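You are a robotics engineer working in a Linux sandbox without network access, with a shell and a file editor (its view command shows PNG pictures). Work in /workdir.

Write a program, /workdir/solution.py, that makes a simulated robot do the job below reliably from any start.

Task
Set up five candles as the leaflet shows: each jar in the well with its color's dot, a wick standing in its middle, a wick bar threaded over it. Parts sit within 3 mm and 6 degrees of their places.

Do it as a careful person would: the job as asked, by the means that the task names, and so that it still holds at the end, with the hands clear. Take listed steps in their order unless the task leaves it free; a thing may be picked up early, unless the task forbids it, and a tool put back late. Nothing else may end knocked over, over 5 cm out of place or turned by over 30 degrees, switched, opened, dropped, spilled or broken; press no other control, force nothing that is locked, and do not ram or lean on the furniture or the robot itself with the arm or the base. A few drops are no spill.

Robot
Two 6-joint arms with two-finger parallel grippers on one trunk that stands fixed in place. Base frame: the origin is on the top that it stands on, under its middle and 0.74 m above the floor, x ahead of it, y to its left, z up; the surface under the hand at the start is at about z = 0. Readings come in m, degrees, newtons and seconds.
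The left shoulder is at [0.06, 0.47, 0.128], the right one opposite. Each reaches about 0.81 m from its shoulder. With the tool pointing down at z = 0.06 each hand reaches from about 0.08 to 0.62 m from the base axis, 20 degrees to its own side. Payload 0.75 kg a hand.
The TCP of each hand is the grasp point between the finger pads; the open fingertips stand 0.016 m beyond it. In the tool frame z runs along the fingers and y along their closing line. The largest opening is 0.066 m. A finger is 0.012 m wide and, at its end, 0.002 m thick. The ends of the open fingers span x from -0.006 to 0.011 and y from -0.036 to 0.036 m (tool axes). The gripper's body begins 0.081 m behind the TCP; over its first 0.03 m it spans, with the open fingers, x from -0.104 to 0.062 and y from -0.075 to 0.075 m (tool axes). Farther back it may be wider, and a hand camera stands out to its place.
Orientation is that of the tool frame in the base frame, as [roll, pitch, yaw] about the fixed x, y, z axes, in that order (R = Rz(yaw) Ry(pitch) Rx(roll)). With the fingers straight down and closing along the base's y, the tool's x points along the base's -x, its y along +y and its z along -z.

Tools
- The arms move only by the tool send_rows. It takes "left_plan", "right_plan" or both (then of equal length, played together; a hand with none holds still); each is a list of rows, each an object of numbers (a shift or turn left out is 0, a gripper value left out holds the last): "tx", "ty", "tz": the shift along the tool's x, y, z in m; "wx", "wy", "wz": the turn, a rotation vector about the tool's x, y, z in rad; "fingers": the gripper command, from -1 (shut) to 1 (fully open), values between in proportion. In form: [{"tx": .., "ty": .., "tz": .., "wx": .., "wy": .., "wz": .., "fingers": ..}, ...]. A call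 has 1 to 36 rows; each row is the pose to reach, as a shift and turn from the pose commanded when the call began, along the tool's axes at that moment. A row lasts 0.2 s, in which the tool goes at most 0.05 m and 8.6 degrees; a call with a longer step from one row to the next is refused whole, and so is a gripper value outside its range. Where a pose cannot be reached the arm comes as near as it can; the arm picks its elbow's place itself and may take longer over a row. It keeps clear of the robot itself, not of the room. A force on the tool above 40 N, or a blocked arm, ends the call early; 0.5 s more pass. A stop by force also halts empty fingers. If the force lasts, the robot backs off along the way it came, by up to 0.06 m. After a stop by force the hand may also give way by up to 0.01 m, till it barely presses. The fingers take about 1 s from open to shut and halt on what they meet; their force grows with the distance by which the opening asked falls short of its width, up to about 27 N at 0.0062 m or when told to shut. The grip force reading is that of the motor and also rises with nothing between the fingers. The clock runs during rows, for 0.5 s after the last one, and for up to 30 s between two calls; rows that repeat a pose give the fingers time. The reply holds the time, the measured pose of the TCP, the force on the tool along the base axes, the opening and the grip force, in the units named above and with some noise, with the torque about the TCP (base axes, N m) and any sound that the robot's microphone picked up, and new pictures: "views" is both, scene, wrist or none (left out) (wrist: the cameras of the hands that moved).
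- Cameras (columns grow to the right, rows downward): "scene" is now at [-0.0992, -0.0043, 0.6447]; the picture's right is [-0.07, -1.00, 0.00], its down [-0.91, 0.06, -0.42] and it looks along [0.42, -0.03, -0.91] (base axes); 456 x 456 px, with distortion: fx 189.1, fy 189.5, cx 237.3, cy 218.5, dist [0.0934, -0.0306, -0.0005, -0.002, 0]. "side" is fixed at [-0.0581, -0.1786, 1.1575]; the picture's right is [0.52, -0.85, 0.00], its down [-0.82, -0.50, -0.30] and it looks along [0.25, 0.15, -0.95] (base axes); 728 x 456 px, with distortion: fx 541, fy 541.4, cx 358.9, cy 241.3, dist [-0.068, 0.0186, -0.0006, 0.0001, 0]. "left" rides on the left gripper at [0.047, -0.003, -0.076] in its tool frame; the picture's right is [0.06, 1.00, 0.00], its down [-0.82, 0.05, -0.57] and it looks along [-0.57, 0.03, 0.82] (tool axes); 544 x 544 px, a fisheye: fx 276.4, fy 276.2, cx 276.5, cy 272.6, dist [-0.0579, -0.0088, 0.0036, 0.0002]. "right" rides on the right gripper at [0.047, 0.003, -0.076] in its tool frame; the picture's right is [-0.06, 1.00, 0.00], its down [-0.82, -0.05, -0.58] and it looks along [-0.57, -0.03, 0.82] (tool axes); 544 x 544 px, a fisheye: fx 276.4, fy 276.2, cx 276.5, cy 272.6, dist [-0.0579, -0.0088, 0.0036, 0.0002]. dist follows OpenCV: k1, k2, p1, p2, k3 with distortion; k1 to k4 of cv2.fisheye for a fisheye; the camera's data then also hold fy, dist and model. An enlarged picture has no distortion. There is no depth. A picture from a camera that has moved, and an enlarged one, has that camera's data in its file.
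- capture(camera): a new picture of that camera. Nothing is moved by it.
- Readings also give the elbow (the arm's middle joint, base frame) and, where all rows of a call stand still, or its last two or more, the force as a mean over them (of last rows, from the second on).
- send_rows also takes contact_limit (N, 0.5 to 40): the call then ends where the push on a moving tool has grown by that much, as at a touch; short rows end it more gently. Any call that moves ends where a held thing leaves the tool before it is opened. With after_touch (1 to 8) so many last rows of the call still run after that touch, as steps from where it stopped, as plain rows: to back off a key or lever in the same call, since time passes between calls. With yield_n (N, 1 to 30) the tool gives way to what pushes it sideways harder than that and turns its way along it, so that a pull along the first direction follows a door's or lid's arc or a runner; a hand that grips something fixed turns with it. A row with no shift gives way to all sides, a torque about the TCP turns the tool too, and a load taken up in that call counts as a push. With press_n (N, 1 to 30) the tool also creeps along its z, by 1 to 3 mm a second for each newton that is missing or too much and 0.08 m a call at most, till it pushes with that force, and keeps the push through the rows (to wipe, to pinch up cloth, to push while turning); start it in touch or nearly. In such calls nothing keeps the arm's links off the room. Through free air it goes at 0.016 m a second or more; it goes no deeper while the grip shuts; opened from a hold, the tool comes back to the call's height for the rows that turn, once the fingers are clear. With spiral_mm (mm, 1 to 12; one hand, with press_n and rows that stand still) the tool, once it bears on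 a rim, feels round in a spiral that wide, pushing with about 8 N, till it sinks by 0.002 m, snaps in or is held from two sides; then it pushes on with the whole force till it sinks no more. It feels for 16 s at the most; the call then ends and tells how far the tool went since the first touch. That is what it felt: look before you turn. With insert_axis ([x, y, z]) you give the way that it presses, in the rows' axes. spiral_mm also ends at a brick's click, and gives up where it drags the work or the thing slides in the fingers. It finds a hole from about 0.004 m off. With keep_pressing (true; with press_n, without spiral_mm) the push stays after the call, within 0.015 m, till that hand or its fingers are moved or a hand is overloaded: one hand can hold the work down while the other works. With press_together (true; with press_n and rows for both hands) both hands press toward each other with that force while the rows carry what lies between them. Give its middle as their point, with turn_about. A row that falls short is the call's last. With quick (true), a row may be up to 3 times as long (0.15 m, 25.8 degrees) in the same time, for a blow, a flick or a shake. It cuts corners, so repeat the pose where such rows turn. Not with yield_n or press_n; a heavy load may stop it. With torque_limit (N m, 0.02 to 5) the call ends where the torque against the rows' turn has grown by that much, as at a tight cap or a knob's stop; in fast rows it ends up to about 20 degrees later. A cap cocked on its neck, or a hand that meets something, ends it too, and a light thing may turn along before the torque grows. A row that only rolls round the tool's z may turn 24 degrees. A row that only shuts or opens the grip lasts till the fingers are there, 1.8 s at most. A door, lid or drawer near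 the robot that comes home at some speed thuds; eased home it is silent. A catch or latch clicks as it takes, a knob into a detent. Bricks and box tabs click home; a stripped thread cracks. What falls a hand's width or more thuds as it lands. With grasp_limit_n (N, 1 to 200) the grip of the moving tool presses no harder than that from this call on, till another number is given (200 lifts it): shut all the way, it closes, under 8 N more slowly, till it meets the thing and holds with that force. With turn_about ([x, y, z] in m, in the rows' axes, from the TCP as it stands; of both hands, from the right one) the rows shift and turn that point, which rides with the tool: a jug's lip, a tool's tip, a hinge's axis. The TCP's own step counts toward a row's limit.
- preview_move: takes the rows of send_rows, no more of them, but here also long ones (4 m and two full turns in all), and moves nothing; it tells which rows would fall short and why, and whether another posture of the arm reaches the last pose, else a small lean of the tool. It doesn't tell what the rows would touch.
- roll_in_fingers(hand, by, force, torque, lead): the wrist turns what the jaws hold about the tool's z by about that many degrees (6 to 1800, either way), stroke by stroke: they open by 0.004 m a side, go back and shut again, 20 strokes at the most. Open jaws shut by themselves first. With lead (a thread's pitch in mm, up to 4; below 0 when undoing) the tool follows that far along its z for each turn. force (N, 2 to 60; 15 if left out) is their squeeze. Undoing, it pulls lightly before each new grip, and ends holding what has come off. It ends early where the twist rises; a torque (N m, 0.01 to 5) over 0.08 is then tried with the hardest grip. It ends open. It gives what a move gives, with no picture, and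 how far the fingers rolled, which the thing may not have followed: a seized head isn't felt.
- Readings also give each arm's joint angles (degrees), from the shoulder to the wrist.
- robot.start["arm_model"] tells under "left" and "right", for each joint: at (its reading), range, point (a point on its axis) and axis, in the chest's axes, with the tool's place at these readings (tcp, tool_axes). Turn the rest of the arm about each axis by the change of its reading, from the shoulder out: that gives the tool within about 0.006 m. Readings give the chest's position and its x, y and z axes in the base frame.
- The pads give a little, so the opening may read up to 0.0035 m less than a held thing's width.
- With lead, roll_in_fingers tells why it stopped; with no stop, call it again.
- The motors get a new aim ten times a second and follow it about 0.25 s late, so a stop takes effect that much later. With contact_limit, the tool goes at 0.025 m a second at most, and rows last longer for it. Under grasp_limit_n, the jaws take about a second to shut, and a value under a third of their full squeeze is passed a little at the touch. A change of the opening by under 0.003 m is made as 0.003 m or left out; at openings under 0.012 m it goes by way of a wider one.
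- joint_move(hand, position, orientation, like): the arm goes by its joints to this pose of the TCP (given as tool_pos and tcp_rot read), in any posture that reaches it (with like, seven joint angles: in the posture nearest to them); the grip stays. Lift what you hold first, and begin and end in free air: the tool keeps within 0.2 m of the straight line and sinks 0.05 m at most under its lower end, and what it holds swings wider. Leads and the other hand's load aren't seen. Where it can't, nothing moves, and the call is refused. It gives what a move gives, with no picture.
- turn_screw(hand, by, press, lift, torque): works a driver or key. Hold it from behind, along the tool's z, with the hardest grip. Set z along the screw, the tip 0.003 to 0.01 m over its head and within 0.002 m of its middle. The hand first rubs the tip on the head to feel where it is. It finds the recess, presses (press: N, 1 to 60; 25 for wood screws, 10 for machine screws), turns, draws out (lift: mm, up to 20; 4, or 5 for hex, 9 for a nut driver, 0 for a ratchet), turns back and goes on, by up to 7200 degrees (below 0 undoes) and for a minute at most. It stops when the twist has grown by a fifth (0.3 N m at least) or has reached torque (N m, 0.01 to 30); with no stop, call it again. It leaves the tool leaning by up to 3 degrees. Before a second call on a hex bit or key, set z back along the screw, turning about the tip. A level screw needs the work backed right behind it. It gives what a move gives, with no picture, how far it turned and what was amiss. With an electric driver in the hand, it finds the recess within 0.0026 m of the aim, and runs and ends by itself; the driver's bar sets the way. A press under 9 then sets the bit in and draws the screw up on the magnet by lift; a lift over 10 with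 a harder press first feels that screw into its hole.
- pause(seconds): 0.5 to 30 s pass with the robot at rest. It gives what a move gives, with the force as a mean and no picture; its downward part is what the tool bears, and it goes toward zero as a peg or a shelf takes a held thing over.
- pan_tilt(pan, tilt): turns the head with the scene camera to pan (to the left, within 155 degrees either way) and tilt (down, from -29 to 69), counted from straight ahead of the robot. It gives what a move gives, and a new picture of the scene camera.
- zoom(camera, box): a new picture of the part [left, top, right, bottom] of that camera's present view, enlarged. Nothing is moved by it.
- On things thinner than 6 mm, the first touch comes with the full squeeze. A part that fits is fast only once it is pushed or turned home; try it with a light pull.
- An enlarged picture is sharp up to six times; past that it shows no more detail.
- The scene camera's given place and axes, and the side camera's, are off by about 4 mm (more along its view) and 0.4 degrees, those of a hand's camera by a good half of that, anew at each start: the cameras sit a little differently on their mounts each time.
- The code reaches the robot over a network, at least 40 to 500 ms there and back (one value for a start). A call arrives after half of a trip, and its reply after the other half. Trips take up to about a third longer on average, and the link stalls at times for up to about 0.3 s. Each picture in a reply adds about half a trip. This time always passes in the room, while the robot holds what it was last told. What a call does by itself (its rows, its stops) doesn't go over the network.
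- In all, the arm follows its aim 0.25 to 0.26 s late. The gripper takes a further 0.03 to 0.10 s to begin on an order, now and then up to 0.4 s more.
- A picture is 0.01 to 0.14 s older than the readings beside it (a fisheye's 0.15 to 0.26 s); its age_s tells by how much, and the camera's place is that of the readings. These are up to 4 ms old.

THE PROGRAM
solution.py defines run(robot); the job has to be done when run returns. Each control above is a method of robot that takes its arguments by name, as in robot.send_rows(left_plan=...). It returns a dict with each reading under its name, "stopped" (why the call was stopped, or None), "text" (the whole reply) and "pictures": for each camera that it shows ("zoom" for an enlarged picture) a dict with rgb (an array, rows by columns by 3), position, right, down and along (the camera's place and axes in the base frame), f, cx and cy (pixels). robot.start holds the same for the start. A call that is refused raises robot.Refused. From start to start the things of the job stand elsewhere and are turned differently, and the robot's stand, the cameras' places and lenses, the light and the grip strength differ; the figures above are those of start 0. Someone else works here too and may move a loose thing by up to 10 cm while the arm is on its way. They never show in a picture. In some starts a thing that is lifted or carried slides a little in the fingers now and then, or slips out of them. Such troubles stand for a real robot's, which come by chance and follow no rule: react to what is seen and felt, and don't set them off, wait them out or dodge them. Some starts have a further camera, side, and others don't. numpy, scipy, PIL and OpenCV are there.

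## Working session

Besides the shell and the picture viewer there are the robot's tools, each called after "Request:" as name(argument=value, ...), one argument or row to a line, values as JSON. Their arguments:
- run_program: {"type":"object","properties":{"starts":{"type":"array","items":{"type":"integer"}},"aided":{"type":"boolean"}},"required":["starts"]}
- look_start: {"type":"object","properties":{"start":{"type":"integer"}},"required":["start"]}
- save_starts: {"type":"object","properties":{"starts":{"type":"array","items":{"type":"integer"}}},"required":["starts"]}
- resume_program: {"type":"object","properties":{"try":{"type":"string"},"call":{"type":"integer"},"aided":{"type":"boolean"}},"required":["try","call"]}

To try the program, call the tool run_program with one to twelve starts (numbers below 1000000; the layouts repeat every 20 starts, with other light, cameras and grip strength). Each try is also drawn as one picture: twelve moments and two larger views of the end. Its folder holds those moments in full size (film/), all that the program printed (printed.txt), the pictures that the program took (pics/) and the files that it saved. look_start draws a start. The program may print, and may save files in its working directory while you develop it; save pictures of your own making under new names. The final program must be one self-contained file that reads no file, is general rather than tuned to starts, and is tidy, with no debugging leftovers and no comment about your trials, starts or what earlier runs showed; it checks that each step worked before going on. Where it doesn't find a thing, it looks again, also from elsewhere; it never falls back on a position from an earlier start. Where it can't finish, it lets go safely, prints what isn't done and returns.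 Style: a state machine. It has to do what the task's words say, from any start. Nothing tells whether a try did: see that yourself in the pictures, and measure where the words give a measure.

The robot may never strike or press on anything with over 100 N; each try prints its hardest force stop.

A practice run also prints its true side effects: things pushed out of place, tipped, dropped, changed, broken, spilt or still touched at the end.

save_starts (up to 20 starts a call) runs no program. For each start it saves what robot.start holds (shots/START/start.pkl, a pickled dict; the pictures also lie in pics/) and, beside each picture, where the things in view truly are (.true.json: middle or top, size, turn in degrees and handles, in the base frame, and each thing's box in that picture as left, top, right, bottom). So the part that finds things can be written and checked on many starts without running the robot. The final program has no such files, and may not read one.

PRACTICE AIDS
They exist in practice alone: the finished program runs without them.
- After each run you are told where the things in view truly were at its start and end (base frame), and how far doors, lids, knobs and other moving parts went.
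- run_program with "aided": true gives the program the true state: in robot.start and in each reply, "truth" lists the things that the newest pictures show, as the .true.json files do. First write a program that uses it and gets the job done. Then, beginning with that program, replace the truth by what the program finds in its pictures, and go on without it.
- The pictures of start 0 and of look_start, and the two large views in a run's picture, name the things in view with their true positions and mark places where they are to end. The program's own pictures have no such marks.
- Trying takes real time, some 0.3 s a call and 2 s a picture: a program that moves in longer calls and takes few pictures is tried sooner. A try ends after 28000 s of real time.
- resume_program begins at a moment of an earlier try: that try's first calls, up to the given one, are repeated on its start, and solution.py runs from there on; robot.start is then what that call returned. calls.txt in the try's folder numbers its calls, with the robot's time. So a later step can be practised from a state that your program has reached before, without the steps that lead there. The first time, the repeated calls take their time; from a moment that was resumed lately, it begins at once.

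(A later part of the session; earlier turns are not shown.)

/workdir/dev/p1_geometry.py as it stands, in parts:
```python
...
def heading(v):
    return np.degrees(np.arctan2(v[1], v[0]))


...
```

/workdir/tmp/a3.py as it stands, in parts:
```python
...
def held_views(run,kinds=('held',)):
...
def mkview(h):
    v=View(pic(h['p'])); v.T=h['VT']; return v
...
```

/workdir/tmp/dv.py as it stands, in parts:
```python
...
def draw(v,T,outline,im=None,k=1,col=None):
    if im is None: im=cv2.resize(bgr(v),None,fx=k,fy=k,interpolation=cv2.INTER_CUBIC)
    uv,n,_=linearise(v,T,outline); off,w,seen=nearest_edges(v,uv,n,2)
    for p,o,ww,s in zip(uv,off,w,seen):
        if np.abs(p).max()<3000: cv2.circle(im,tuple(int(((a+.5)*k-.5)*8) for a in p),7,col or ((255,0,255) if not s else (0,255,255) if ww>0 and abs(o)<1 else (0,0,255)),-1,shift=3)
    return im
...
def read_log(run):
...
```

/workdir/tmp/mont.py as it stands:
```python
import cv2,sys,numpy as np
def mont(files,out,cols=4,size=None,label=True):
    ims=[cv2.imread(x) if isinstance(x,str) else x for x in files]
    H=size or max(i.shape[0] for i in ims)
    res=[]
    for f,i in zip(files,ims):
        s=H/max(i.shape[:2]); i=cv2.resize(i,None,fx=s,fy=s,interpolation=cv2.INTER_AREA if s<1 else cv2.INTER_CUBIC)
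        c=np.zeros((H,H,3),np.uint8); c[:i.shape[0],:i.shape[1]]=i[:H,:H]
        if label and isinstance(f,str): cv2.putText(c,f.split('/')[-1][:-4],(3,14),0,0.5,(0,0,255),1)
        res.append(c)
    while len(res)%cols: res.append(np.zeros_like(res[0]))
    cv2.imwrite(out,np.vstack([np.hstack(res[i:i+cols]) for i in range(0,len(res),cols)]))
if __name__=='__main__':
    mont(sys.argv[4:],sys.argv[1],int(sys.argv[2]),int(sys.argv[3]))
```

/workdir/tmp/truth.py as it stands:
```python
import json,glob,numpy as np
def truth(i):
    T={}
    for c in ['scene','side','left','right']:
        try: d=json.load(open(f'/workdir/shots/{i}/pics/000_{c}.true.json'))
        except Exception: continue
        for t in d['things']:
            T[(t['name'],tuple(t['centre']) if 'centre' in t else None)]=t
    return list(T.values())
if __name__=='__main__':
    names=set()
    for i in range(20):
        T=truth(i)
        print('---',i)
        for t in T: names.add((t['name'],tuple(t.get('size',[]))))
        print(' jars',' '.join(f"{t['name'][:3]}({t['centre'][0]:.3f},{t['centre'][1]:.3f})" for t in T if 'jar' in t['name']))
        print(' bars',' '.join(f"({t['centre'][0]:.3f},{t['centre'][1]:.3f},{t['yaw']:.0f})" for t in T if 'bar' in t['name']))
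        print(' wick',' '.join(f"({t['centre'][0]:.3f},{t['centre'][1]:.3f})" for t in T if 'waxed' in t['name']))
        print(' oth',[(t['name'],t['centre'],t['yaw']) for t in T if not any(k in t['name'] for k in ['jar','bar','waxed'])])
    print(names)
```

```bash
cd /workdir; cat tmp/show.py tmp/res.py tmp/tr.py tmp/dv.py; cd tmp; python3 res.py 026
```

```text
from dv import *
def fm(a,k=1,d=1): return '['+' '.join(f'{x*k:.{d}f}' for x in np.ravel(a))+']'
def tw(x): return fm(x[:3],1000)+fm(np.degrees(x[3:]))
def ps(T): return fm(T[:3,3],1000)+f' lean{lean(T):.1f} yaw{heading(T[:3,0]):.0f}'
def lines(run):
    log=read_log(run); out=[]; c=0; f=''
    for i,(n,k,r) in enumerate(log[1:],1):
        if n!='note':
            c+=1
            if isinstance(r,dict):
                for p in r['pictures'].values(): f=(p['file'] or '').split('/')[-1][:3]
                if r.get('stopped'): out.append((c,'STOP',r['stopped']))
            else: out.append((c,'REFUSED',r))
            continue
        t=r[0]
        if t=='state': s=str(r[1:])
        elif t=='settle': s=f'{r[1]} {tw(r[2])}'
        elif t=='slate': s=f'p{f} q{r[2]:.2f} n{r[3]} {tw(r[4])}'
        elif t in('near','held'): s=f'p{f} q{r[1]:.2f} {tw(way(r[3],r[2]))} lean{lean(r[2]):.1f}'+(f' open{r[4]*1000:.1f}' if len(r)>4 else '')
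        elif t=='find': s=f'p{f} '+' '.join(f'q{q:.2f} {tw(way(r[2],T))}' for q,T in r[1])
        elif t=='align': s=tw(r[1])
        elif t=='down': s=f'{r[1]*1000:.1f} {tw(r[2])} lag{fm(np.degrees(r[3]),1,2)}'
        elif t=='check': s=f'p{f} q{r[1]:.2f} {tw(r[2])}'
        elif t=='plan': s=f'{r[1]} {r[2]} cost{r[3]:.1f} tilt{180-lean(r[4]):.0f} at{fm(r[4][:3,3],1000,0)} goal{fm(r[5][:3,3],1000,0)}'
        elif t=='lose': s=f'p{f} {r[1]} {ps(r[2])} -> '+' '.join(n+ps(T) for n,T in r[3])+f' missing{r[4]}'
        elif t=='gripped': s=f'{r[1]*1000:.1f}'
        elif t in('view','survey','sent'): continue
        else: s=f'p{f} '+' '.join(ps(x) if getattr(x,'shape',0)==(4,4) else tw(x) if getattr(x,'shape',0)==(6,) else fm(x,1000) if isinstance(x,np.ndarray) else f'{x:.4g}' if isinstance(x,(float,np.floating)) else str(x) for x in r[1:])
        out.append((c,t,s))
    return out
if __name__=='__main__':
    a=sys.argv; lo,hi=(int(a[2]),int(a[3])) if len(a)>3 else (0,1e9); only=a[4].split(',') if len(a)>4 else None
    for c,t,s in lines(a[1]):
        if lo<=c<=hi and (only is None or t in only or t.isupper()): print(c,t,s)
"""Judges the end of aided runs by the last true places, and sums up the troubles."""
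from show import *
for run in sorted(sum([glob.glob(f'/workdir/runs/{a}*') for a in sys.argv[1:]],[])):
    name=run.split('/')[-1]; L=lines(name); st=[(c,eval(s)) for c,t,s in L if t=='state']
    n=Counter(s[0] for c,s in st)
    ev=[f'{c}:{s.split("[")[0][5:].strip()}' for c,t,s in L if t=='lose']
    print(name,f"calls{L[-1][0]} jar{n['insert_jar']} wick{n['insert_wick']} thread{n['thread_bar']} seat{n['seat_bar']} put{n['put_down']} surv{n['survey']} rev{n['review']} lost",ev)
from show import *
run,lo,hi,name=sys.argv[1],int(sys.argv[2]),int(sys.argv[3]),sys.argv[4]
log=read_log(run); c=0; last=None
for n,k,r in log[1:]:
    if n=='note':
        if lo<=c<=hi and r[0]=='state': print(c,r[1:])
        continue
    c+=1
    if lo<=c<=hi and isinstance(r,dict):
        s='left' if 'left_plan' in k else 'right'
        if n=='send_rows' and len(sys.argv)>5: print('  ',c,len(k[s+'_plan']),r['t'],r[s+'_tool_pos'],r[s+'_force'],r[s+'_opening'],(r['stopped'] or '')[:70])
        if r['pictures']:
            x=[(t['centre'],t.get('tilt'),t.get('yaw')) for t in r.get('truth') or [] if name in t['name']]
            if x!=last: print('     ',c,[p['file'][-14:] for p in r['pictures'].values()],x)
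            last=x
import sys,json,glob,pickle,time
src=''.join(open(f).read() for f in sorted(glob.glob('/workdir/dev/p[1-9]_*.py')))
exec(compile(src,'prog','exec'))
from mont import mont
from truth import truth
np.set_printoptions(precision=2,suppress=True,linewidth=200)
def load(f):
    f=f[:-4] if f.endswith('.png') else f
    p=json.load(open(f+'.json')); p['rgb']=cv2.imread(f+'.png')[:,:,::-1].copy(); return p
def bgr(v): return np.clip(v.rgb[:,:,::-1],0,255).astype(np.uint8).copy()
def draw(v,T,outline,im=None,k=1,col=None):
    if im is None: im=cv2.resize(bgr(v),None,fx=k,fy=k,interpolation=cv2.INTER_CUBIC)
    uv,n,_=linearise(v,T,outline); off,w,seen=nearest_edges(v,uv,n,2)
    for p,o,ww,s in zip(uv,off,w,seen):
        if np.abs(p).max()<3000: cv2.circle(im,tuple(int(((a+.5)*k-.5)*8) for a in p),7,col or ((255,0,255) if not s else (0,255,255) if ww>0 and abs(o)<1 else (0,0,255)),-1,shift=3)
    return im
def crop(im,v,P,half,k=1):
    c=(v.pixels(P)*k).astype(int); im=cv2.copyMakeBorder(im,half,half,half,half,0); c=np.clip(c,0,im.shape[0]-2*half)
    return im[c[1]:c[1]+2*half,c[0]:c[0]+2*half]
def read_log(run):
    run=sorted(glob.glob(f'/workdir/runs/{run}*'),key=len)[0]
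    log=pickle.load(open(run+'/log.pkl','rb')); files=[f for f in sorted(glob.glob(run+'/pics/*.png'),key=lambda f:int(f.split('/')[-1].split('_')[0])) if '/000_' not in f]
    for n,k,r in log[1:]:
        if isinstance(r,dict):
            for c,p in r['pictures'].items():
                f=files.pop(0) if files else None; p['file']=f
                assert f is None or f.endswith(c+'.png'),(f,c)
    return log
def pic(p): return p if 'rgb' in p else {**p,'rgb':cv2.imread(p['file'])[:,:,::-1].copy()}
class Start:
    def __init__(s,log): s.start=log[0][2]
    def capture(s,camera): return s.start
026_start31 calls531 jar7 wick7 thread5 seat5 put2 surv1 rev1 lost []
026_start32 calls719 jar11 wick11 thread6 seat5 put4 surv1 rev1 lost ['176:blue jar']
026_start33 calls837 jar7 wick8 thread7 seat8 put5 surv3 rev3 lost ['87:red jar', '340:wick']
026_start34 calls666 jar6 wick14 thread6 seat6 put3 surv1 rev1 lost ['483:bar']
026_start35 calls562 jar5 wick8 thread5 seat5 put3 surv1 rev1 lost []
026_start36 calls937 jar9 wick8 thread6 seat4 put3 surv11 rev1 lost ['81:yellow jar', '143:green jar', '237:purple jar', '240:purple jar', '243:purple jar', '257:purple jar', '274:purple jar', '398:purple jar', '400:purple jar', '654:wick', '750:wick', '801:wick']
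026_start37 calls658 jar6 wick8 thread5 seat5 put2 surv4 rev1 lost ['143:green jar', '145:green jar', '614:bar']
026_start38 calls615 jar8 wick9 thread5 seat5 put2 surv1 rev1 lost []
026_start39 calls862 jar7 wick8 thread10 seat10 put6 surv1 rev3 lost ['739:bar', '765:bar']
026_start40 calls832 jar9 wick14 thread5 seat5 put4 surv2 rev1 lost []
026_start43 calls991 jar19 wick14 thread5 seat5 put6 surv1 rev1 lost ['494:wick']
026_start44 calls941 jar5 wick29 thread5 seat5 put8 surv1 rev1 lost []
```

```bash
cd /workdir/tmp; cat ../runs/026_start36/printed.txt; python3 show.py 026_start36 60 290 state,plan,lose,near,check,down,held
```

```text
check: the green jar is not in its place
check: the purple jar is not in its place
thread_bar: the wick does not stand in its place
thread_bar: the wick does not stand in its place
Not done, counted from the left: jar 5, wick 5, bar 5
61 held p076 q0.88 [0.0 -0.0 0.0][-0.1 -0.0 0.0] lean0.2 open55.1
63 held p078 q0.88 [0.1 -0.0 -0.0][-0.0 -0.1 0.0] lean0.2 open55.1
64 down 0.0 [0.3 0.7 8.5][-0.3 -0.1 0.4] lag[0.08 0.09 -0.62 0.03 0.19 0.07]
65 down 1000.0 [0.1 0.7 8.2][0.1 -0.1 0.1] lag[-0.16 -2.58 0.41 0.22 -0.79 0.18]
66 state ('insert_jar', 'red jar', 'right', 0)
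67 held p083 q0.88 [0.1 0.1 -0.0][0.1 -0.1 0.0] lean0.5 open55.1
71 held p087 q0.88 [-0.1 -0.1 0.0][-0.1 0.1 0.0] lean0.6 open55.1
72 down 0.0 [-0.3 -0.9 4.2][-1.1 0.7 0.0] lag[-0.13 -0.38 -0.62 0.02 0.07 -0.08]
74 held p091 q0.87 [0.0 -0.1 -0.0][-0.1 0.1 0.0] lean0.2 open55.1
74 down 1000.0 [0.2 0.5 -0.3][0.1 0.1 -0.2] lag[0.19 -2.57 -0.07 -0.29 -0.26 0.03]
74 state ('release', 'red jar', 'right', 0)
76 state ('check', 'red jar', 'right', 0)
77 check p095 q0.89 [-0.0 0.8 -0.4][0.2 -0.1 0.0]
77 state ('choose', 'red jar', 'right', 0)
78 plan yellow jar right cost0.0 tilt0 at[345 -513 51] goal[257 -71 9]
78 state ('approach', 'yellow jar', 'right', 1)
81 near p100 q0.09 [4.9 -9.5 -0.0][0.0 0.0 -0.0] lean0.0
81 lose p100 yellow jar [343.5 -513.0 -0.7] lean0.0 yaw0 -> yellow jar[292.5 -500.9 -0.0] lean0.0 yaw0 missing0
81 state ('choose', 'yellow jar', 'right', 1)
82 plan yellow jar right cost0.0 tilt0 at[294 -501 52] goal[257 -71 9]
82 state ('approach', 'yellow jar', 'right', 1)
84 near p103 q0.97 [-0.6 -0.6 -1.4][-0.2 0.1 0.0] lean0.2
86 near p105 q0.95 [-0.1 0.3 1.1][-0.1 0.1 0.0] lean0.1
86 state ('take', 'yellow jar', 'right', 1)
90 state ('lift', 'yellow jar', 'right', 1)
92 held p113 q0.88 [0.3 0.1 0.2][0.1 -0.3 -0.0] lean0.5 open55.1
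92 state ('carry', 'yellow jar', 'right', 1)
95 state ('insert_jar', 'yellow jar', 'right', 1)
96 held p117 q0.91 [0.3 -0.0 0.0][-0.0 -0.3 0.0] lean0.7 open55.1
105 held p128 q0.88 [-0.2 -0.1 0.1][-0.1 0.2 -0.0] lean0.3 open55.1
106 down 0.0 [1.3 0.9 9.1][-0.3 0.2 0.5] lag[-0.13 0.21 -0.34 -0.01 -0.04 0.19]
107 down 1000.0 [0.5 0.9 7.6][0.5 -0.3 -0.1] lag[0.08 -1.83 -0.07 0.07 -0.25 -0.02]
108 state ('insert_jar', 'yellow jar', 'right', 1)
109 held p132 q0.88 [0.1 0.1 -0.0][0.1 -0.1 -0.0] lean0.1 open55.1
112 held p136 q0.86 [-0.1 -0.0 0.0][-0.0 0.1 -0.0] lean0.6 open55.1
113 down 0.0 [-0.0 -0.3 6.3][-0.8 0.8 0.2] lag[-0.15 -0.14 -0.45 0.03 0.28 0.19]
115 held p139 q0.89 [0.2 0.1 -0.0][-0.0 -0.2 -0.0] lean0.3 open55.1
115 down 1000.0 [-0.1 0.6 -0.5][0.1 -0.3 0.2] lag[0.02 -2.27 0.20 -0.07 -0.62 0.17]
115 state ('release', 'yellow jar', 'right', 1)
117 state ('check', 'yellow jar', 'right', 1)
118 check p142 q0.95 [0.4 1.1 -0.9][0.2 -0.6 0.0]
118 state ('choose', 'yellow jar', 'right', 1)
119 plan green jar right cost2.6 tilt30 at[260 132 52] goal[257 -153 9]
119 state ('approach', 'green jar', 'right', 2)
121 near p145 q0.77 [1.0 -0.6 -0.2][-0.3 -0.3 0.0] lean0.4
123 near p147 q0.84 [-0.5 -0.0 0.2][-0.1 -0.4 -0.0] lean0.4
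123 state ('take', 'green jar', 'right', 2)
127 state ('lift', 'green jar', 'right', 2)
129 held p154 q0.79 [0.4 -0.1 0.2][-0.0 -0.5 0.0] lean0.4 open55.3
129 state ('carry', 'green jar', 'right', 2)
132 state ('insert_jar', 'green jar', 'right', 2)
133 held p158 q0.80 [0.0 -0.2 0.0][-0.0 -0.2 -0.0] lean0.2 open55.3
137 held p163 q0.78 [-0.0 -0.0 0.0][0.1 0.0 -0.0] lean0.6 open55.3
138 down 0.0 [-0.4 -0.9 6.7][-1.3 1.1 0.0] lag[0.11 0.13 -0.40 -0.01 0.05 0.12]
140 held p166 q0.71 [-0.3 -0.4 0.1][-0.2 0.1 0.0] lean0.2 open55.3
140 down 1000.0 [0.1 0.1 -0.8][-0.2 0.1 0.0] lag[0.12 0.01 0.29 0.45 -0.91 -0.31]
140 state ('release', 'green jar', 'right', 2)
142 state ('check', 'green jar', 'right', 2)
143 check p169 q0.69 [2.5 1.6 -2.2][-0.0 -1.0 0.0]
143 lose p169 green jar [257.4 -152.6 9.0] lean0.0 yaw60 -> green jar[259.8 -150.8 6.7] lean0.0 yaw0 missing0
143 state ('choose', 'green jar', 'right', 2)
144 plan green jar right cost0.0 tilt0 at[261 -149 59] goal[257 -153 9]
144 state ('approach', 'green jar', 'right', 2)
146 near p172 q0.90 [-3.2 -2.7 2.3][-1.3 0.8 0.0] lean1.5
146 state ('choose', 'green jar', 'right', 2)
147 plan blue jar right cost2.4 tilt30 at[143 155 53] goal[257 -235 9]
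147 state ('approach', 'blue jar', 'right', 3)
149 near p175 q0.80 [1.0 0.1 -2.7][-0.2 -0.5 0.0] lean0.5
151 near p177 q0.86 [0.1 -0.0 0.4][0.1 -0.3 -0.0] lean0.3
151 state ('take', 'blue jar', 'right', 3)
155 state ('lift', 'blue jar', 'right', 3)
157 held p184 q0.82 [0.4 -0.2 0.6][0.0 -0.4 0.0] lean0.6 open54.1
157 state ('carry', 'blue jar', 'right', 3)
160 state ('insert_jar', 'blue jar', 'right', 3)
161 held p188 q0.74 [-0.0 -0.0 -0.1][-0.1 -0.0 0.0] lean0.1 open54.1
164 held p191 q0.72 [-0.0 -0.0 -0.0][0.0 0.0 0.0] lean0.1 open54.1
165 down 0.0 [0.1 0.2 6.8][-0.5 0.4 -0.2] lag[-0.07 0.18 -0.54 0.34 -0.20 -0.59]
167 held p195 q0.65 [-0.4 -0.6 0.1][-0.2 0.1 -0.0] lean0.2 open53.7
167 down 1000.0 [0.6 -0.2 -0.9][-0.0 -0.2 -0.0] lag[-0.17 0.17 0.12 0.04 -0.62 0.03]
167 state ('release', 'blue jar', 'right', 3)
169 state ('check', 'blue jar', 'right', 3)
170 check p198 q0.79 [0.3 -0.4 -0.6][-0.0 0.0 0.0]
170 state ('choose', 'blue jar', 'right', 3)
171 plan purple jar left cost3.3 tilt0 at[468 302 51] goal[120 -60 0]
171 state ('approach', 'purple jar', 'left', 4)
176 near p204 q0.94 [-0.6 -0.6 3.4][-0.0 -0.1 0.0] lean0.1
178 near p206 q0.93 [-0.2 0.2 0.2][-0.1 -0.0 0.0] lean0.1
178 state ('take', 'purple jar', 'left', 4)
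180 state ('lift', 'purple jar', 'left', 4)
182 held p211 q0.91 [-0.1 -0.2 -0.0][-0.1 -0.2 0.0] lean0.1 open55.3
182 state ('carry', 'purple jar', 'left', 4)
184 state ('put_down', 'purple jar', 'left', 4)
185 held p214 q0.87 [-0.0 0.3 0.1][0.3 0.0 -0.0] lean0.7 open55.3
189 state ('choose', 'purple jar', 'left', 4)
190 plan purple jar right cost0.1 tilt0 at[119 -57 52] goal[257 -317 9]
190 state ('approach', 'purple jar', 'right', 4)
196 near p225 q0.87 [1.1 -2.6 -0.1][-0.6 -0.3 0.0] lean0.6
198 near p228 q0.91 [-0.6 0.0 -0.8][-0.2 0.5 0.0] lean0.6
198 state ('take', 'purple jar', 'right', 4)
202 state ('lift', 'purple jar', 'right', 4)
204 held p234 q0.93 [0.4 0.0 0.6][-0.2 -0.3 0.0] lean0.5 open55.3
204 state ('carry', 'purple jar', 'right', 4)
206 state ('insert_jar', 'purple jar', 'right', 4)
207 held p237 q0.88 [0.1 -0.1 0.1][-0.1 -0.1 0.0] lean0.1 open55.3
213 held p243 q0.89 [-0.1 0.0 -0.0][-0.0 0.1 -0.0] lean0.3 open55.3
214 down 0.0 [0.2 -1.1 8.0][-0.8 1.0 0.0] lag[-0.06 0.51 -0.37 0.15 -0.57 0.11]
217 held p248 q0.86 [0.9 2.4 3.3][6.0 -2.5 0.0] lean6.9 open55.3
217 down 1000.0 [1.1 1.3 5.3][6.2 -3.0 -0.1] lag[0.24 1.08 -0.10 0.31 -0.90 -0.24]
218 state ('insert_jar', 'purple jar', 'right', 4)
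219 held p250 q0.94 [-0.0 0.5 0.2][1.0 -0.2 0.0] lean1.0 open55.3
222 held p253 q0.92 [-0.0 0.2 0.0][0.2 0.0 -0.0] lean0.1 open55.3
223 down 0.0 [1.4 1.0 9.0][-0.3 0.4 -0.1] lag[0.06 0.73 -0.40 -0.01 -0.19 0.03]
226 held p257 q1.00 [1.3 2.4 3.1][6.4 -3.8 0.0] lean6.9 open55.1
226 down 1000.0 [-0.1 -0.8 3.5][5.9 -3.6 -0.2] lag[0.23 0.35 0.13 0.36 -1.33 -0.17]
227 state ('insert_jar', 'purple jar', 'right', 4)
228 held p259 q0.97 [0.5 0.9 -0.0][0.9 -0.5 0.0] lean1.3 open55.1
231 held p263 q0.99 [0.1 0.1 -0.1][0.2 -0.1 0.0] lean0.3 open55.1
232 down 0.0 [-0.3 -1.0 7.1][-0.9 0.7 0.3] lag[-0.02 0.27 -0.39 0.18 -0.26 0.02]
234 held p266 q0.95 [0.5 0.5 0.9][3.8 -2.3 0.0] lean3.5 open55.1
234 down 1000.0 [-1.4 -3.4 2.9][3.0 -1.8 -0.3] lag[-0.10 0.38 0.31 0.34 -1.76 -0.08]
234 state ('release', 'purple jar', 'right', 4)
236 state ('check', 'purple jar', 'right', 4)
237 check p269 q0.34 [-3.1 -3.2 1.0][-0.0 -0.0 0.0]
237 lose p269 purple jar [255.6 -320.0 9.0] lean0.0 yaw60 -> purple jar[253.7 -323.1 11.1] lean0.0 yaw0 missing0
237 state ('choose', 'purple jar', 'right', 4)
238 plan purple jar right cost0.3 tilt10 at[254 -323 63] goal[257 -317 9]
238 state ('approach', 'purple jar', 'right', 4)
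240 near p272 q0.55 [1.8 1.4 -0.4][-0.1 -0.4 0.0] lean0.4
240 lose p272 purple jar [253.7 -323.1 11.1] lean0.0 yaw0 -> purple jar[255.5 -321.5 10.4] lean0.0 yaw0 missing0
240 state ('choose', 'purple jar', 'right', 4)
241 plan purple jar right cost0.3 tilt10 at[256 -321 63] goal[257 -317 9]
241 state ('approach', 'purple jar', 'right', 4)
243 near p275 q0.53 [0.2 -0.0 -0.1][-0.2 -0.5 0.0] lean0.6
243 lose p275 purple jar [255.5 -321.5 10.4] lean0.0 yaw0 -> bar[450.1 -175.5 0.2] lean0.0 yaw161 missing1
243 state ('choose', 'purple jar', 'right', 4)
244 state ('survey', 'purple jar', 'right', 4)
248 state ('calibrate', 'purple jar', 'right', 4)
248 state ('scan', 'purple jar', 'right', 4)
254 state ('choose', 'purple jar', 'right', 4)
255 plan purple jar right cost1.4 tilt25 at[249 -293 75] goal[257 -317 9]
255 state ('approach', 'purple jar', 'right', 4)
257 near p290 q0.28 [11.4 -13.1 -0.5][0.7 2.7 -1.0] lean22.2
257 lose p290 purple jar [270.7 -290.9 27.2] lean24.8 yaw179 -> bar[450.1 -175.5 0.2] lean0.0 yaw161 missing1
257 state ('choose', 'purple jar', 'right', 4)
258 state ('survey', 'purple jar', 'right', 4)
263 state ('calibrate', 'purple jar', 'right', 4)
263 state ('scan', 'purple jar', 'right', 4)
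271 state ('choose', 'purple jar', 'right', 4)
272 plan purple jar right cost1.1 tilt24 at[249 -288 76] goal[257 -317 9]
272 state ('approach', 'purple jar', 'right', 4)
274 near p308 q0.30 [11.4 -9.3 0.8][1.7 -0.6 0.5] lean25.6
274 lose p308 purple jar [269.4 -297.5 28.5] lean25.6 yaw164 -> bar[450.1 -175.5 0.2] lean0.0 yaw161 missing1
274 state ('choose', 'purple jar', 'right', 4)
275 state ('survey', 'purple jar', 'right', 4)
280 state ('calibrate', 'purple jar', 'right', 4)
280 state ('scan', 'purple jar', 'right', 4)
```

```bash
cd /workdir/tmp; python3 tr.py 026_start36 206 280 "purple" | cut -c1-150 | head -60; python3 - <<'E'
from dv import *
R='/workdir/runs/026_start36/pics/'
fs=[glob.glob(R+f'{n}_*.png')[0] for n in (169,243,248,266,269,272)]
ims=[cv2.imread(f) for f in fs]
cv2.imwrite('a.png',np.vstack([np.hstack(ims[:3]),np.hstack(ims[3:])]))
E
```

```text
206 ('insert_jar', 'purple jar', 'right', 4)
      207 ['/237_right.png'] [([0.259, -0.314, 0.067], 0, -57.0)]
      213 ['/243_right.png'] [([0.261, -0.312, 0.052], 0, -57.0)]
      217 ['/248_right.png'] [([0.26, -0.316, 0.045], 7, -56.0)]
218 ('insert_jar', 'purple jar', 'right', 4)
      219 ['/250_right.png'] [([0.261, -0.313, 0.061], 2, -56.0)]
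      222 ['/253_right.png'] [([0.262, -0.312, 0.052], 1, -57.0)]
      226 ['/257_right.png'] [([0.259, -0.317, 0.043], 10, -55.0)]
227 ('insert_jar', 'purple jar', 'right', 4)
      228 ['/259_right.png'] [([0.261, -0.312, 0.061], 3, -55.0)]
      231 ['/263_right.png'] [([0.262, -0.311, 0.052], 2, -55.0)]
      234 ['/266_right.png'] [([0.259, -0.317, 0.043], 10, -53.0)]
234 ('release', 'purple jar', 'right', 4)
236 ('check', 'purple jar', 'right', 4)
237 ('choose', 'purple jar', 'right', 4)
238 ('approach', 'purple jar', 'right', 4)
240 ('choose', 'purple jar', 'right', 4)
241 ('approach', 'purple jar', 'right', 4)
243 ('choose', 'purple jar', 'right', 4)
244 ('survey', 'purple jar', 'right', 4)
248 ('calibrate', 'purple jar', 'right', 4)
248 ('scan', 'purple jar', 'right', 4)
254 ('choose', 'purple jar', 'right', 4)
255 ('approach', 'purple jar', 'right', 4)
257 ('choose', 'purple jar', 'right', 4)
258 ('survey', 'purple jar', 'right', 4)
263 ('calibrate', 'purple jar', 'right', 4)
263 ('scan', 'purple jar', 'right', 4)
271 ('choose', 'purple jar', 'right', 4)
272 ('approach', 'purple jar', 'right', 4)
274 ('choose', 'purple jar', 'right', 4)
275 ('survey', 'purple jar', 'right', 4)
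280 ('calibrate', 'purple jar', 'right', 4)
280 ('scan', 'purple jar', 'right', 4)
```

View /workdir/tmp/a.png

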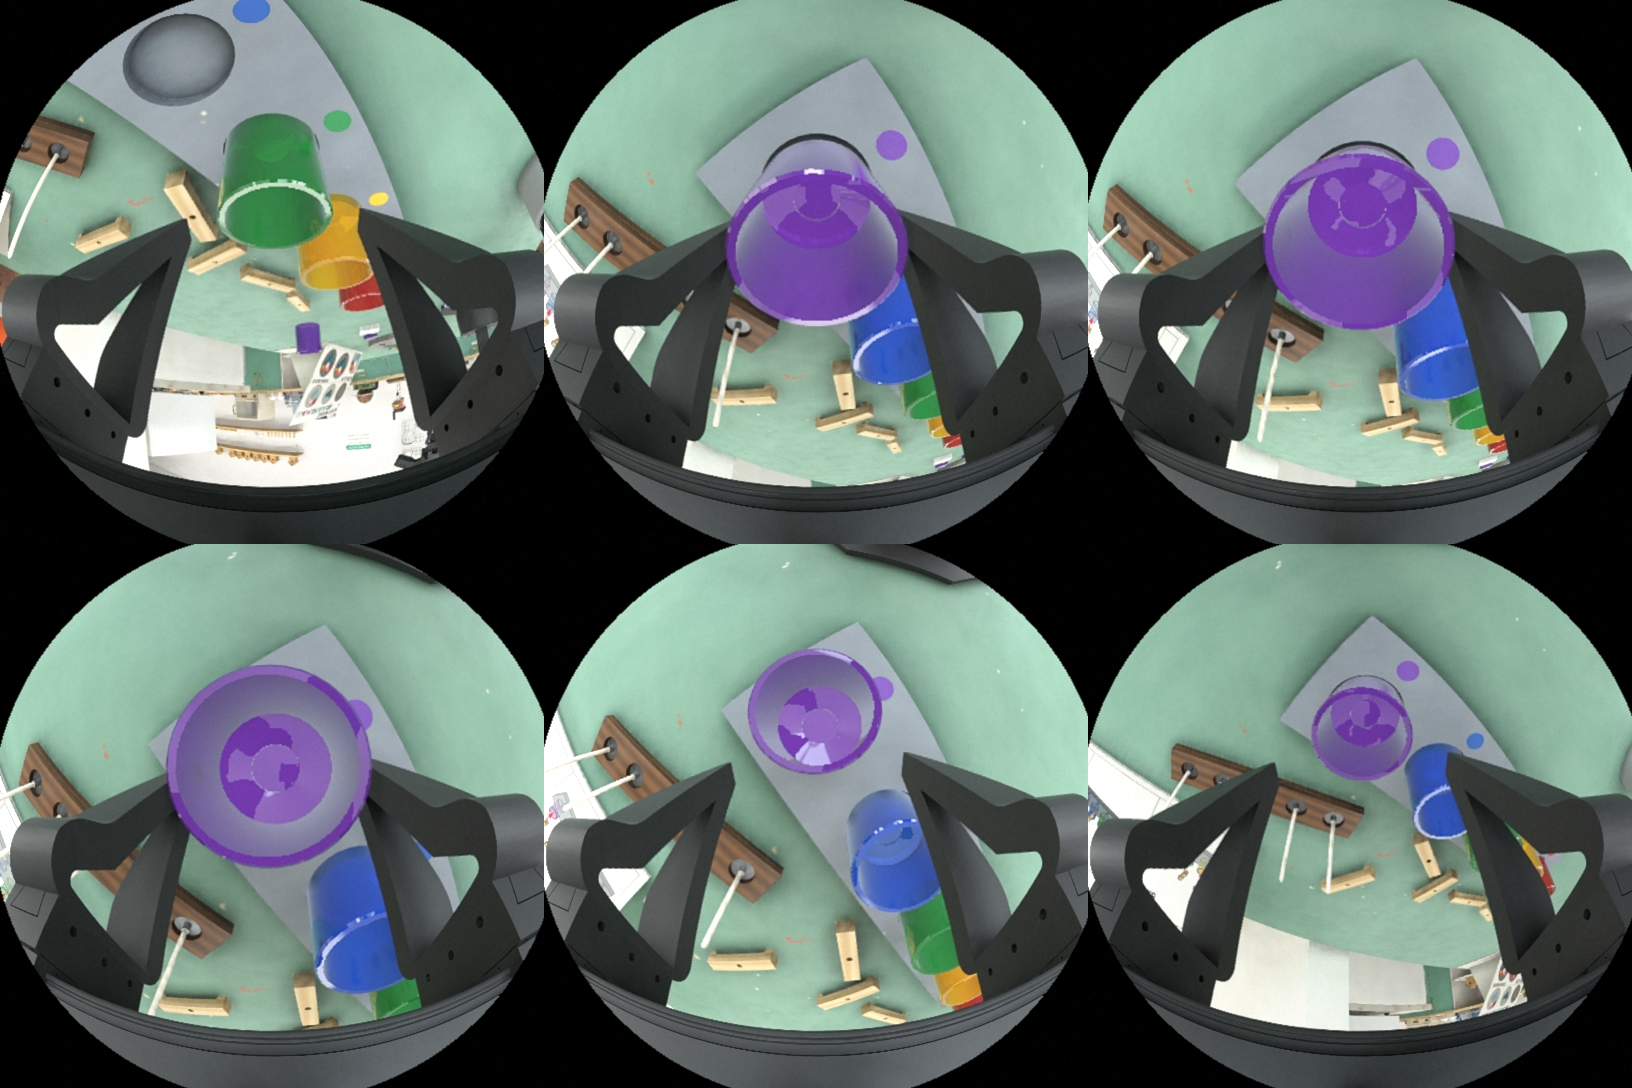

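```bash
cd /workdir/tmp; cat a3.py; python3 show.py 026_start36 204 237 slate,align,settle; python3 - <<'E'
from dv import *
log=read_log('026_start36')
for n,k,r in log:
    if n=='note' and r[0]=='survey': print(r[1][:3,3]*1000,heading(r[1][:3,0])); break
for t in log[0][2]['truth']: print({k:v for k,v in t.items() if k in('name','centre','yaw','size')})
E
```

```text
from show import *
def held_views(run,kinds=('held',)):
    log=read_log(run); c=0; out=[]; tr=None
    for n,k,r in log[1:]:
        if n=='note':
            if r[0]=='state': name=r[2]; side=r[3]; st=r[1]
            if r[0]=='view': VT,mount,op=r[1:4]
            if r[0] in kinds: out.append(dict(call=c,name=name,side=side,state=st,p=p,VT=VT,mount=mount,opening=op,note=r,truth=tr))
            continue
        c+=1
        if isinstance(r,dict) and r['pictures']: p=list(r['pictures'].values())[0]; tr=r.get('truth')
    return out
def mkview(h):
    v=View(pic(h['p'])); v.T=h['VT']; return v
if __name__=='__main__':
    ims=[]
    for h in held_views(sys.argv[1]):
        if h['call'] in map(int,sys.argv[2:]):
            v=mkview(h); o={'wick':wick_outline,'bar':bar_outline}.get(h['name'],jar_outline)
            im=draw(v.tinted() if o is jar_outline else v,h['note'][2],o,im=cv2.resize(bgr(v),None,fx=2,fy=2,interpolation=cv2.INTER_CUBIC),k=2)
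            ims.append(im[150:790,230:870])
    mont(ims,'a.png',2,640)
204 slate p234 q0.17 n22 [-0.1 -0.1 -0.2][0.0 -0.0 0.0]
207 slate p237 q0.39 n60 [-0.1 0.3 -0.1][-0.0 -0.0 -0.0]
207 settle 0 [6.1 4.4 -14.2][0.1 0.0 0.3]
208 settle 1 [-4.4 -2.8 -0.3][-0.2 0.3 0.4]
209 settle 2 [-0.6 -0.5 -0.2][-0.1 0.1 -0.1]
210 settle 3 [0.8 0.3 0.1][0.2 -0.3 -0.1]
211 settle 4 [0.7 0.1 -0.1][0.1 -0.3 -0.1]
212 settle 5 [0.6 0.0 -0.3][0.1 -0.3 -0.1]
213 slate p243 q0.43 n67 [0.1 0.4 -0.0][-0.0 -0.0 0.0]
213 align [0.6 -0.2 0.2][0.1 -0.3 -0.0]
217 slate p248 q0.37 n57 [0.0 -0.1 -0.2][0.0 -0.0 -0.0]
219 slate p250 q0.37 n57 [0.2 0.1 -0.2][0.0 -0.0 -0.0]
219 settle 0 [2.7 1.9 -8.0][-0.9 0.3 0.1]
220 settle 1 [-4.7 -2.6 0.0][-0.1 0.6 -0.0]
221 settle 2 [-0.5 0.3 0.0][0.2 0.0 0.1]
222 slate p253 q0.41 n63 [0.1 -0.1 0.0][-0.0 -0.0 -0.0]
222 align [-0.3 -0.4 0.7][0.0 -0.1 0.2]
226 slate p257 q0.34 n52 [0.3 -0.0 -0.2][0.0 -0.0 -0.1]
228 slate p259 q0.28 n43 [0.4 0.2 0.2][-0.0 -0.0 -0.1]
228 settle 0 [2.8 1.2 -7.9][-1.1 0.7 0.2]
229 settle 1 [-3.8 -3.9 -0.2][-0.5 0.4 0.2]
230 settle 2 [-0.2 -0.3 -0.2][-0.1 0.2 -0.2]
231 slate p263 q0.30 n46 [0.3 0.1 0.1][-0.0 -0.0 -0.1]
231 align [-0.1 -0.9 0.2][-0.3 0.1 -0.2]
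234 slate p266 q0.25 n38 [0.3 0.2 -0.0][0.0 -0.0 -0.1]
237 slate p269 q0.42 n64 [0.3 0.2 0.0][0.0 -0.0 -0.1]
[ 257.25 -152.64    0.  ] -0.09011850776229807
{'name': 'red candle jar', 'centre': [0.279, -0.425, 0.031], 'size': [0.056, 0.056, 0.062], 'yaw': -51.0}
{'name': 'waxed wick', 'centre': [0.37, -0.258, 0.051], 'size': [0.02, 0.02, 0.09], 'yaw': -75.0}
{'name': 'wick bar', 'centre': [0.387, 0.117, 0.008], 'size': [0.076, 0.016, 0.016], 'yaw': -102.0}
{'name': 'yellow candle jar', 'centre': [0.347, -0.51, 0.031], 'size': [0.056, 0.056, 0.062], 'yaw': -176.0}
{'name': 'waxed wick', 'centre': [0.381, -0.296, 0.051], 'size': [0.02, 0.02, 0.09], 'yaw': -75.0}
{'name': 'wick bar', 'centre': [0.453, -0.173, 0.008], 'size': [0.076, 0.016, 0.016], 'yaw': -19.0}
{'name': 'green candle jar', 'centre': [0.264, 0.136, 0.031], 'size': [0.056, 0.056, 0.062], 'yaw': 93.0}
{'name': 'waxed wick', 'centre': [0.392, -0.335, 0.051], 'size': [0.02, 0.02, 0.09], 'yaw': -75.0}
{'name': 'wick bar', 'centre': [0.348, -0.131, 0.008], 'size': [0.076, 0.016, 0.016], 'yaw': 65.0}
{'name': 'blue candle jar', 'centre': [0.147, 0.16, 0.031], 'size': [0.056, 0.056, 0.062], 'yaw': -88.0}
{'name': 'waxed wick', 'centre': [0.402, -0.374, 0.051], 'size': [0.02, 0.02, 0.09], 'yaw': -75.0}
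{'name': 'wick bar', 'centre': [0.388, -0.063, 0.008], 'size': [0.076, 0.016, 0.016], 'yaw': 4.0}
{'name': 'purple candle jar', 'centre': [0.467, 0.304, 0.031], 'size': [0.056, 0.056, 0.062], 'yaw': 48.0}
{'name': 'waxed wick', 'centre': [0.413, -0.412, 0.051], 'size': [0.02, 0.02, 0.09], 'yaw': -75.0}
{'name': 'wick bar', 'centre': [0.378, 0.023, 0.008], 'size': [0.076, 0.016, 0.016], 'yaw': 107.0}
{'name': 'pouring slate', 'centre': [0.254, -0.15, 0.009], 'size': [0.42, 0.104, 0.018], 'yaw': -90.0}
```

```bash
cd /workdir/tmp; cat > a14.py <<'E'
from a3 import *
run=sys.argv[1]
log=read_log(run)
slate=[r[1] for n,k,r in log if n=='note' and r[0]=='survey'][0]
ims=[]
for h in held_views(run,('view',)):
    if h['call'] in map(int,sys.argv[2:]):
        v=mkview(h)
        im=draw(v,slate,slate_outline,k=1.5)
        ims.append(im)
mont(ims,'a.png',2,816)
E
python3 a14.py 026_start36 207 213 237 240
```

```text
(no output)
```

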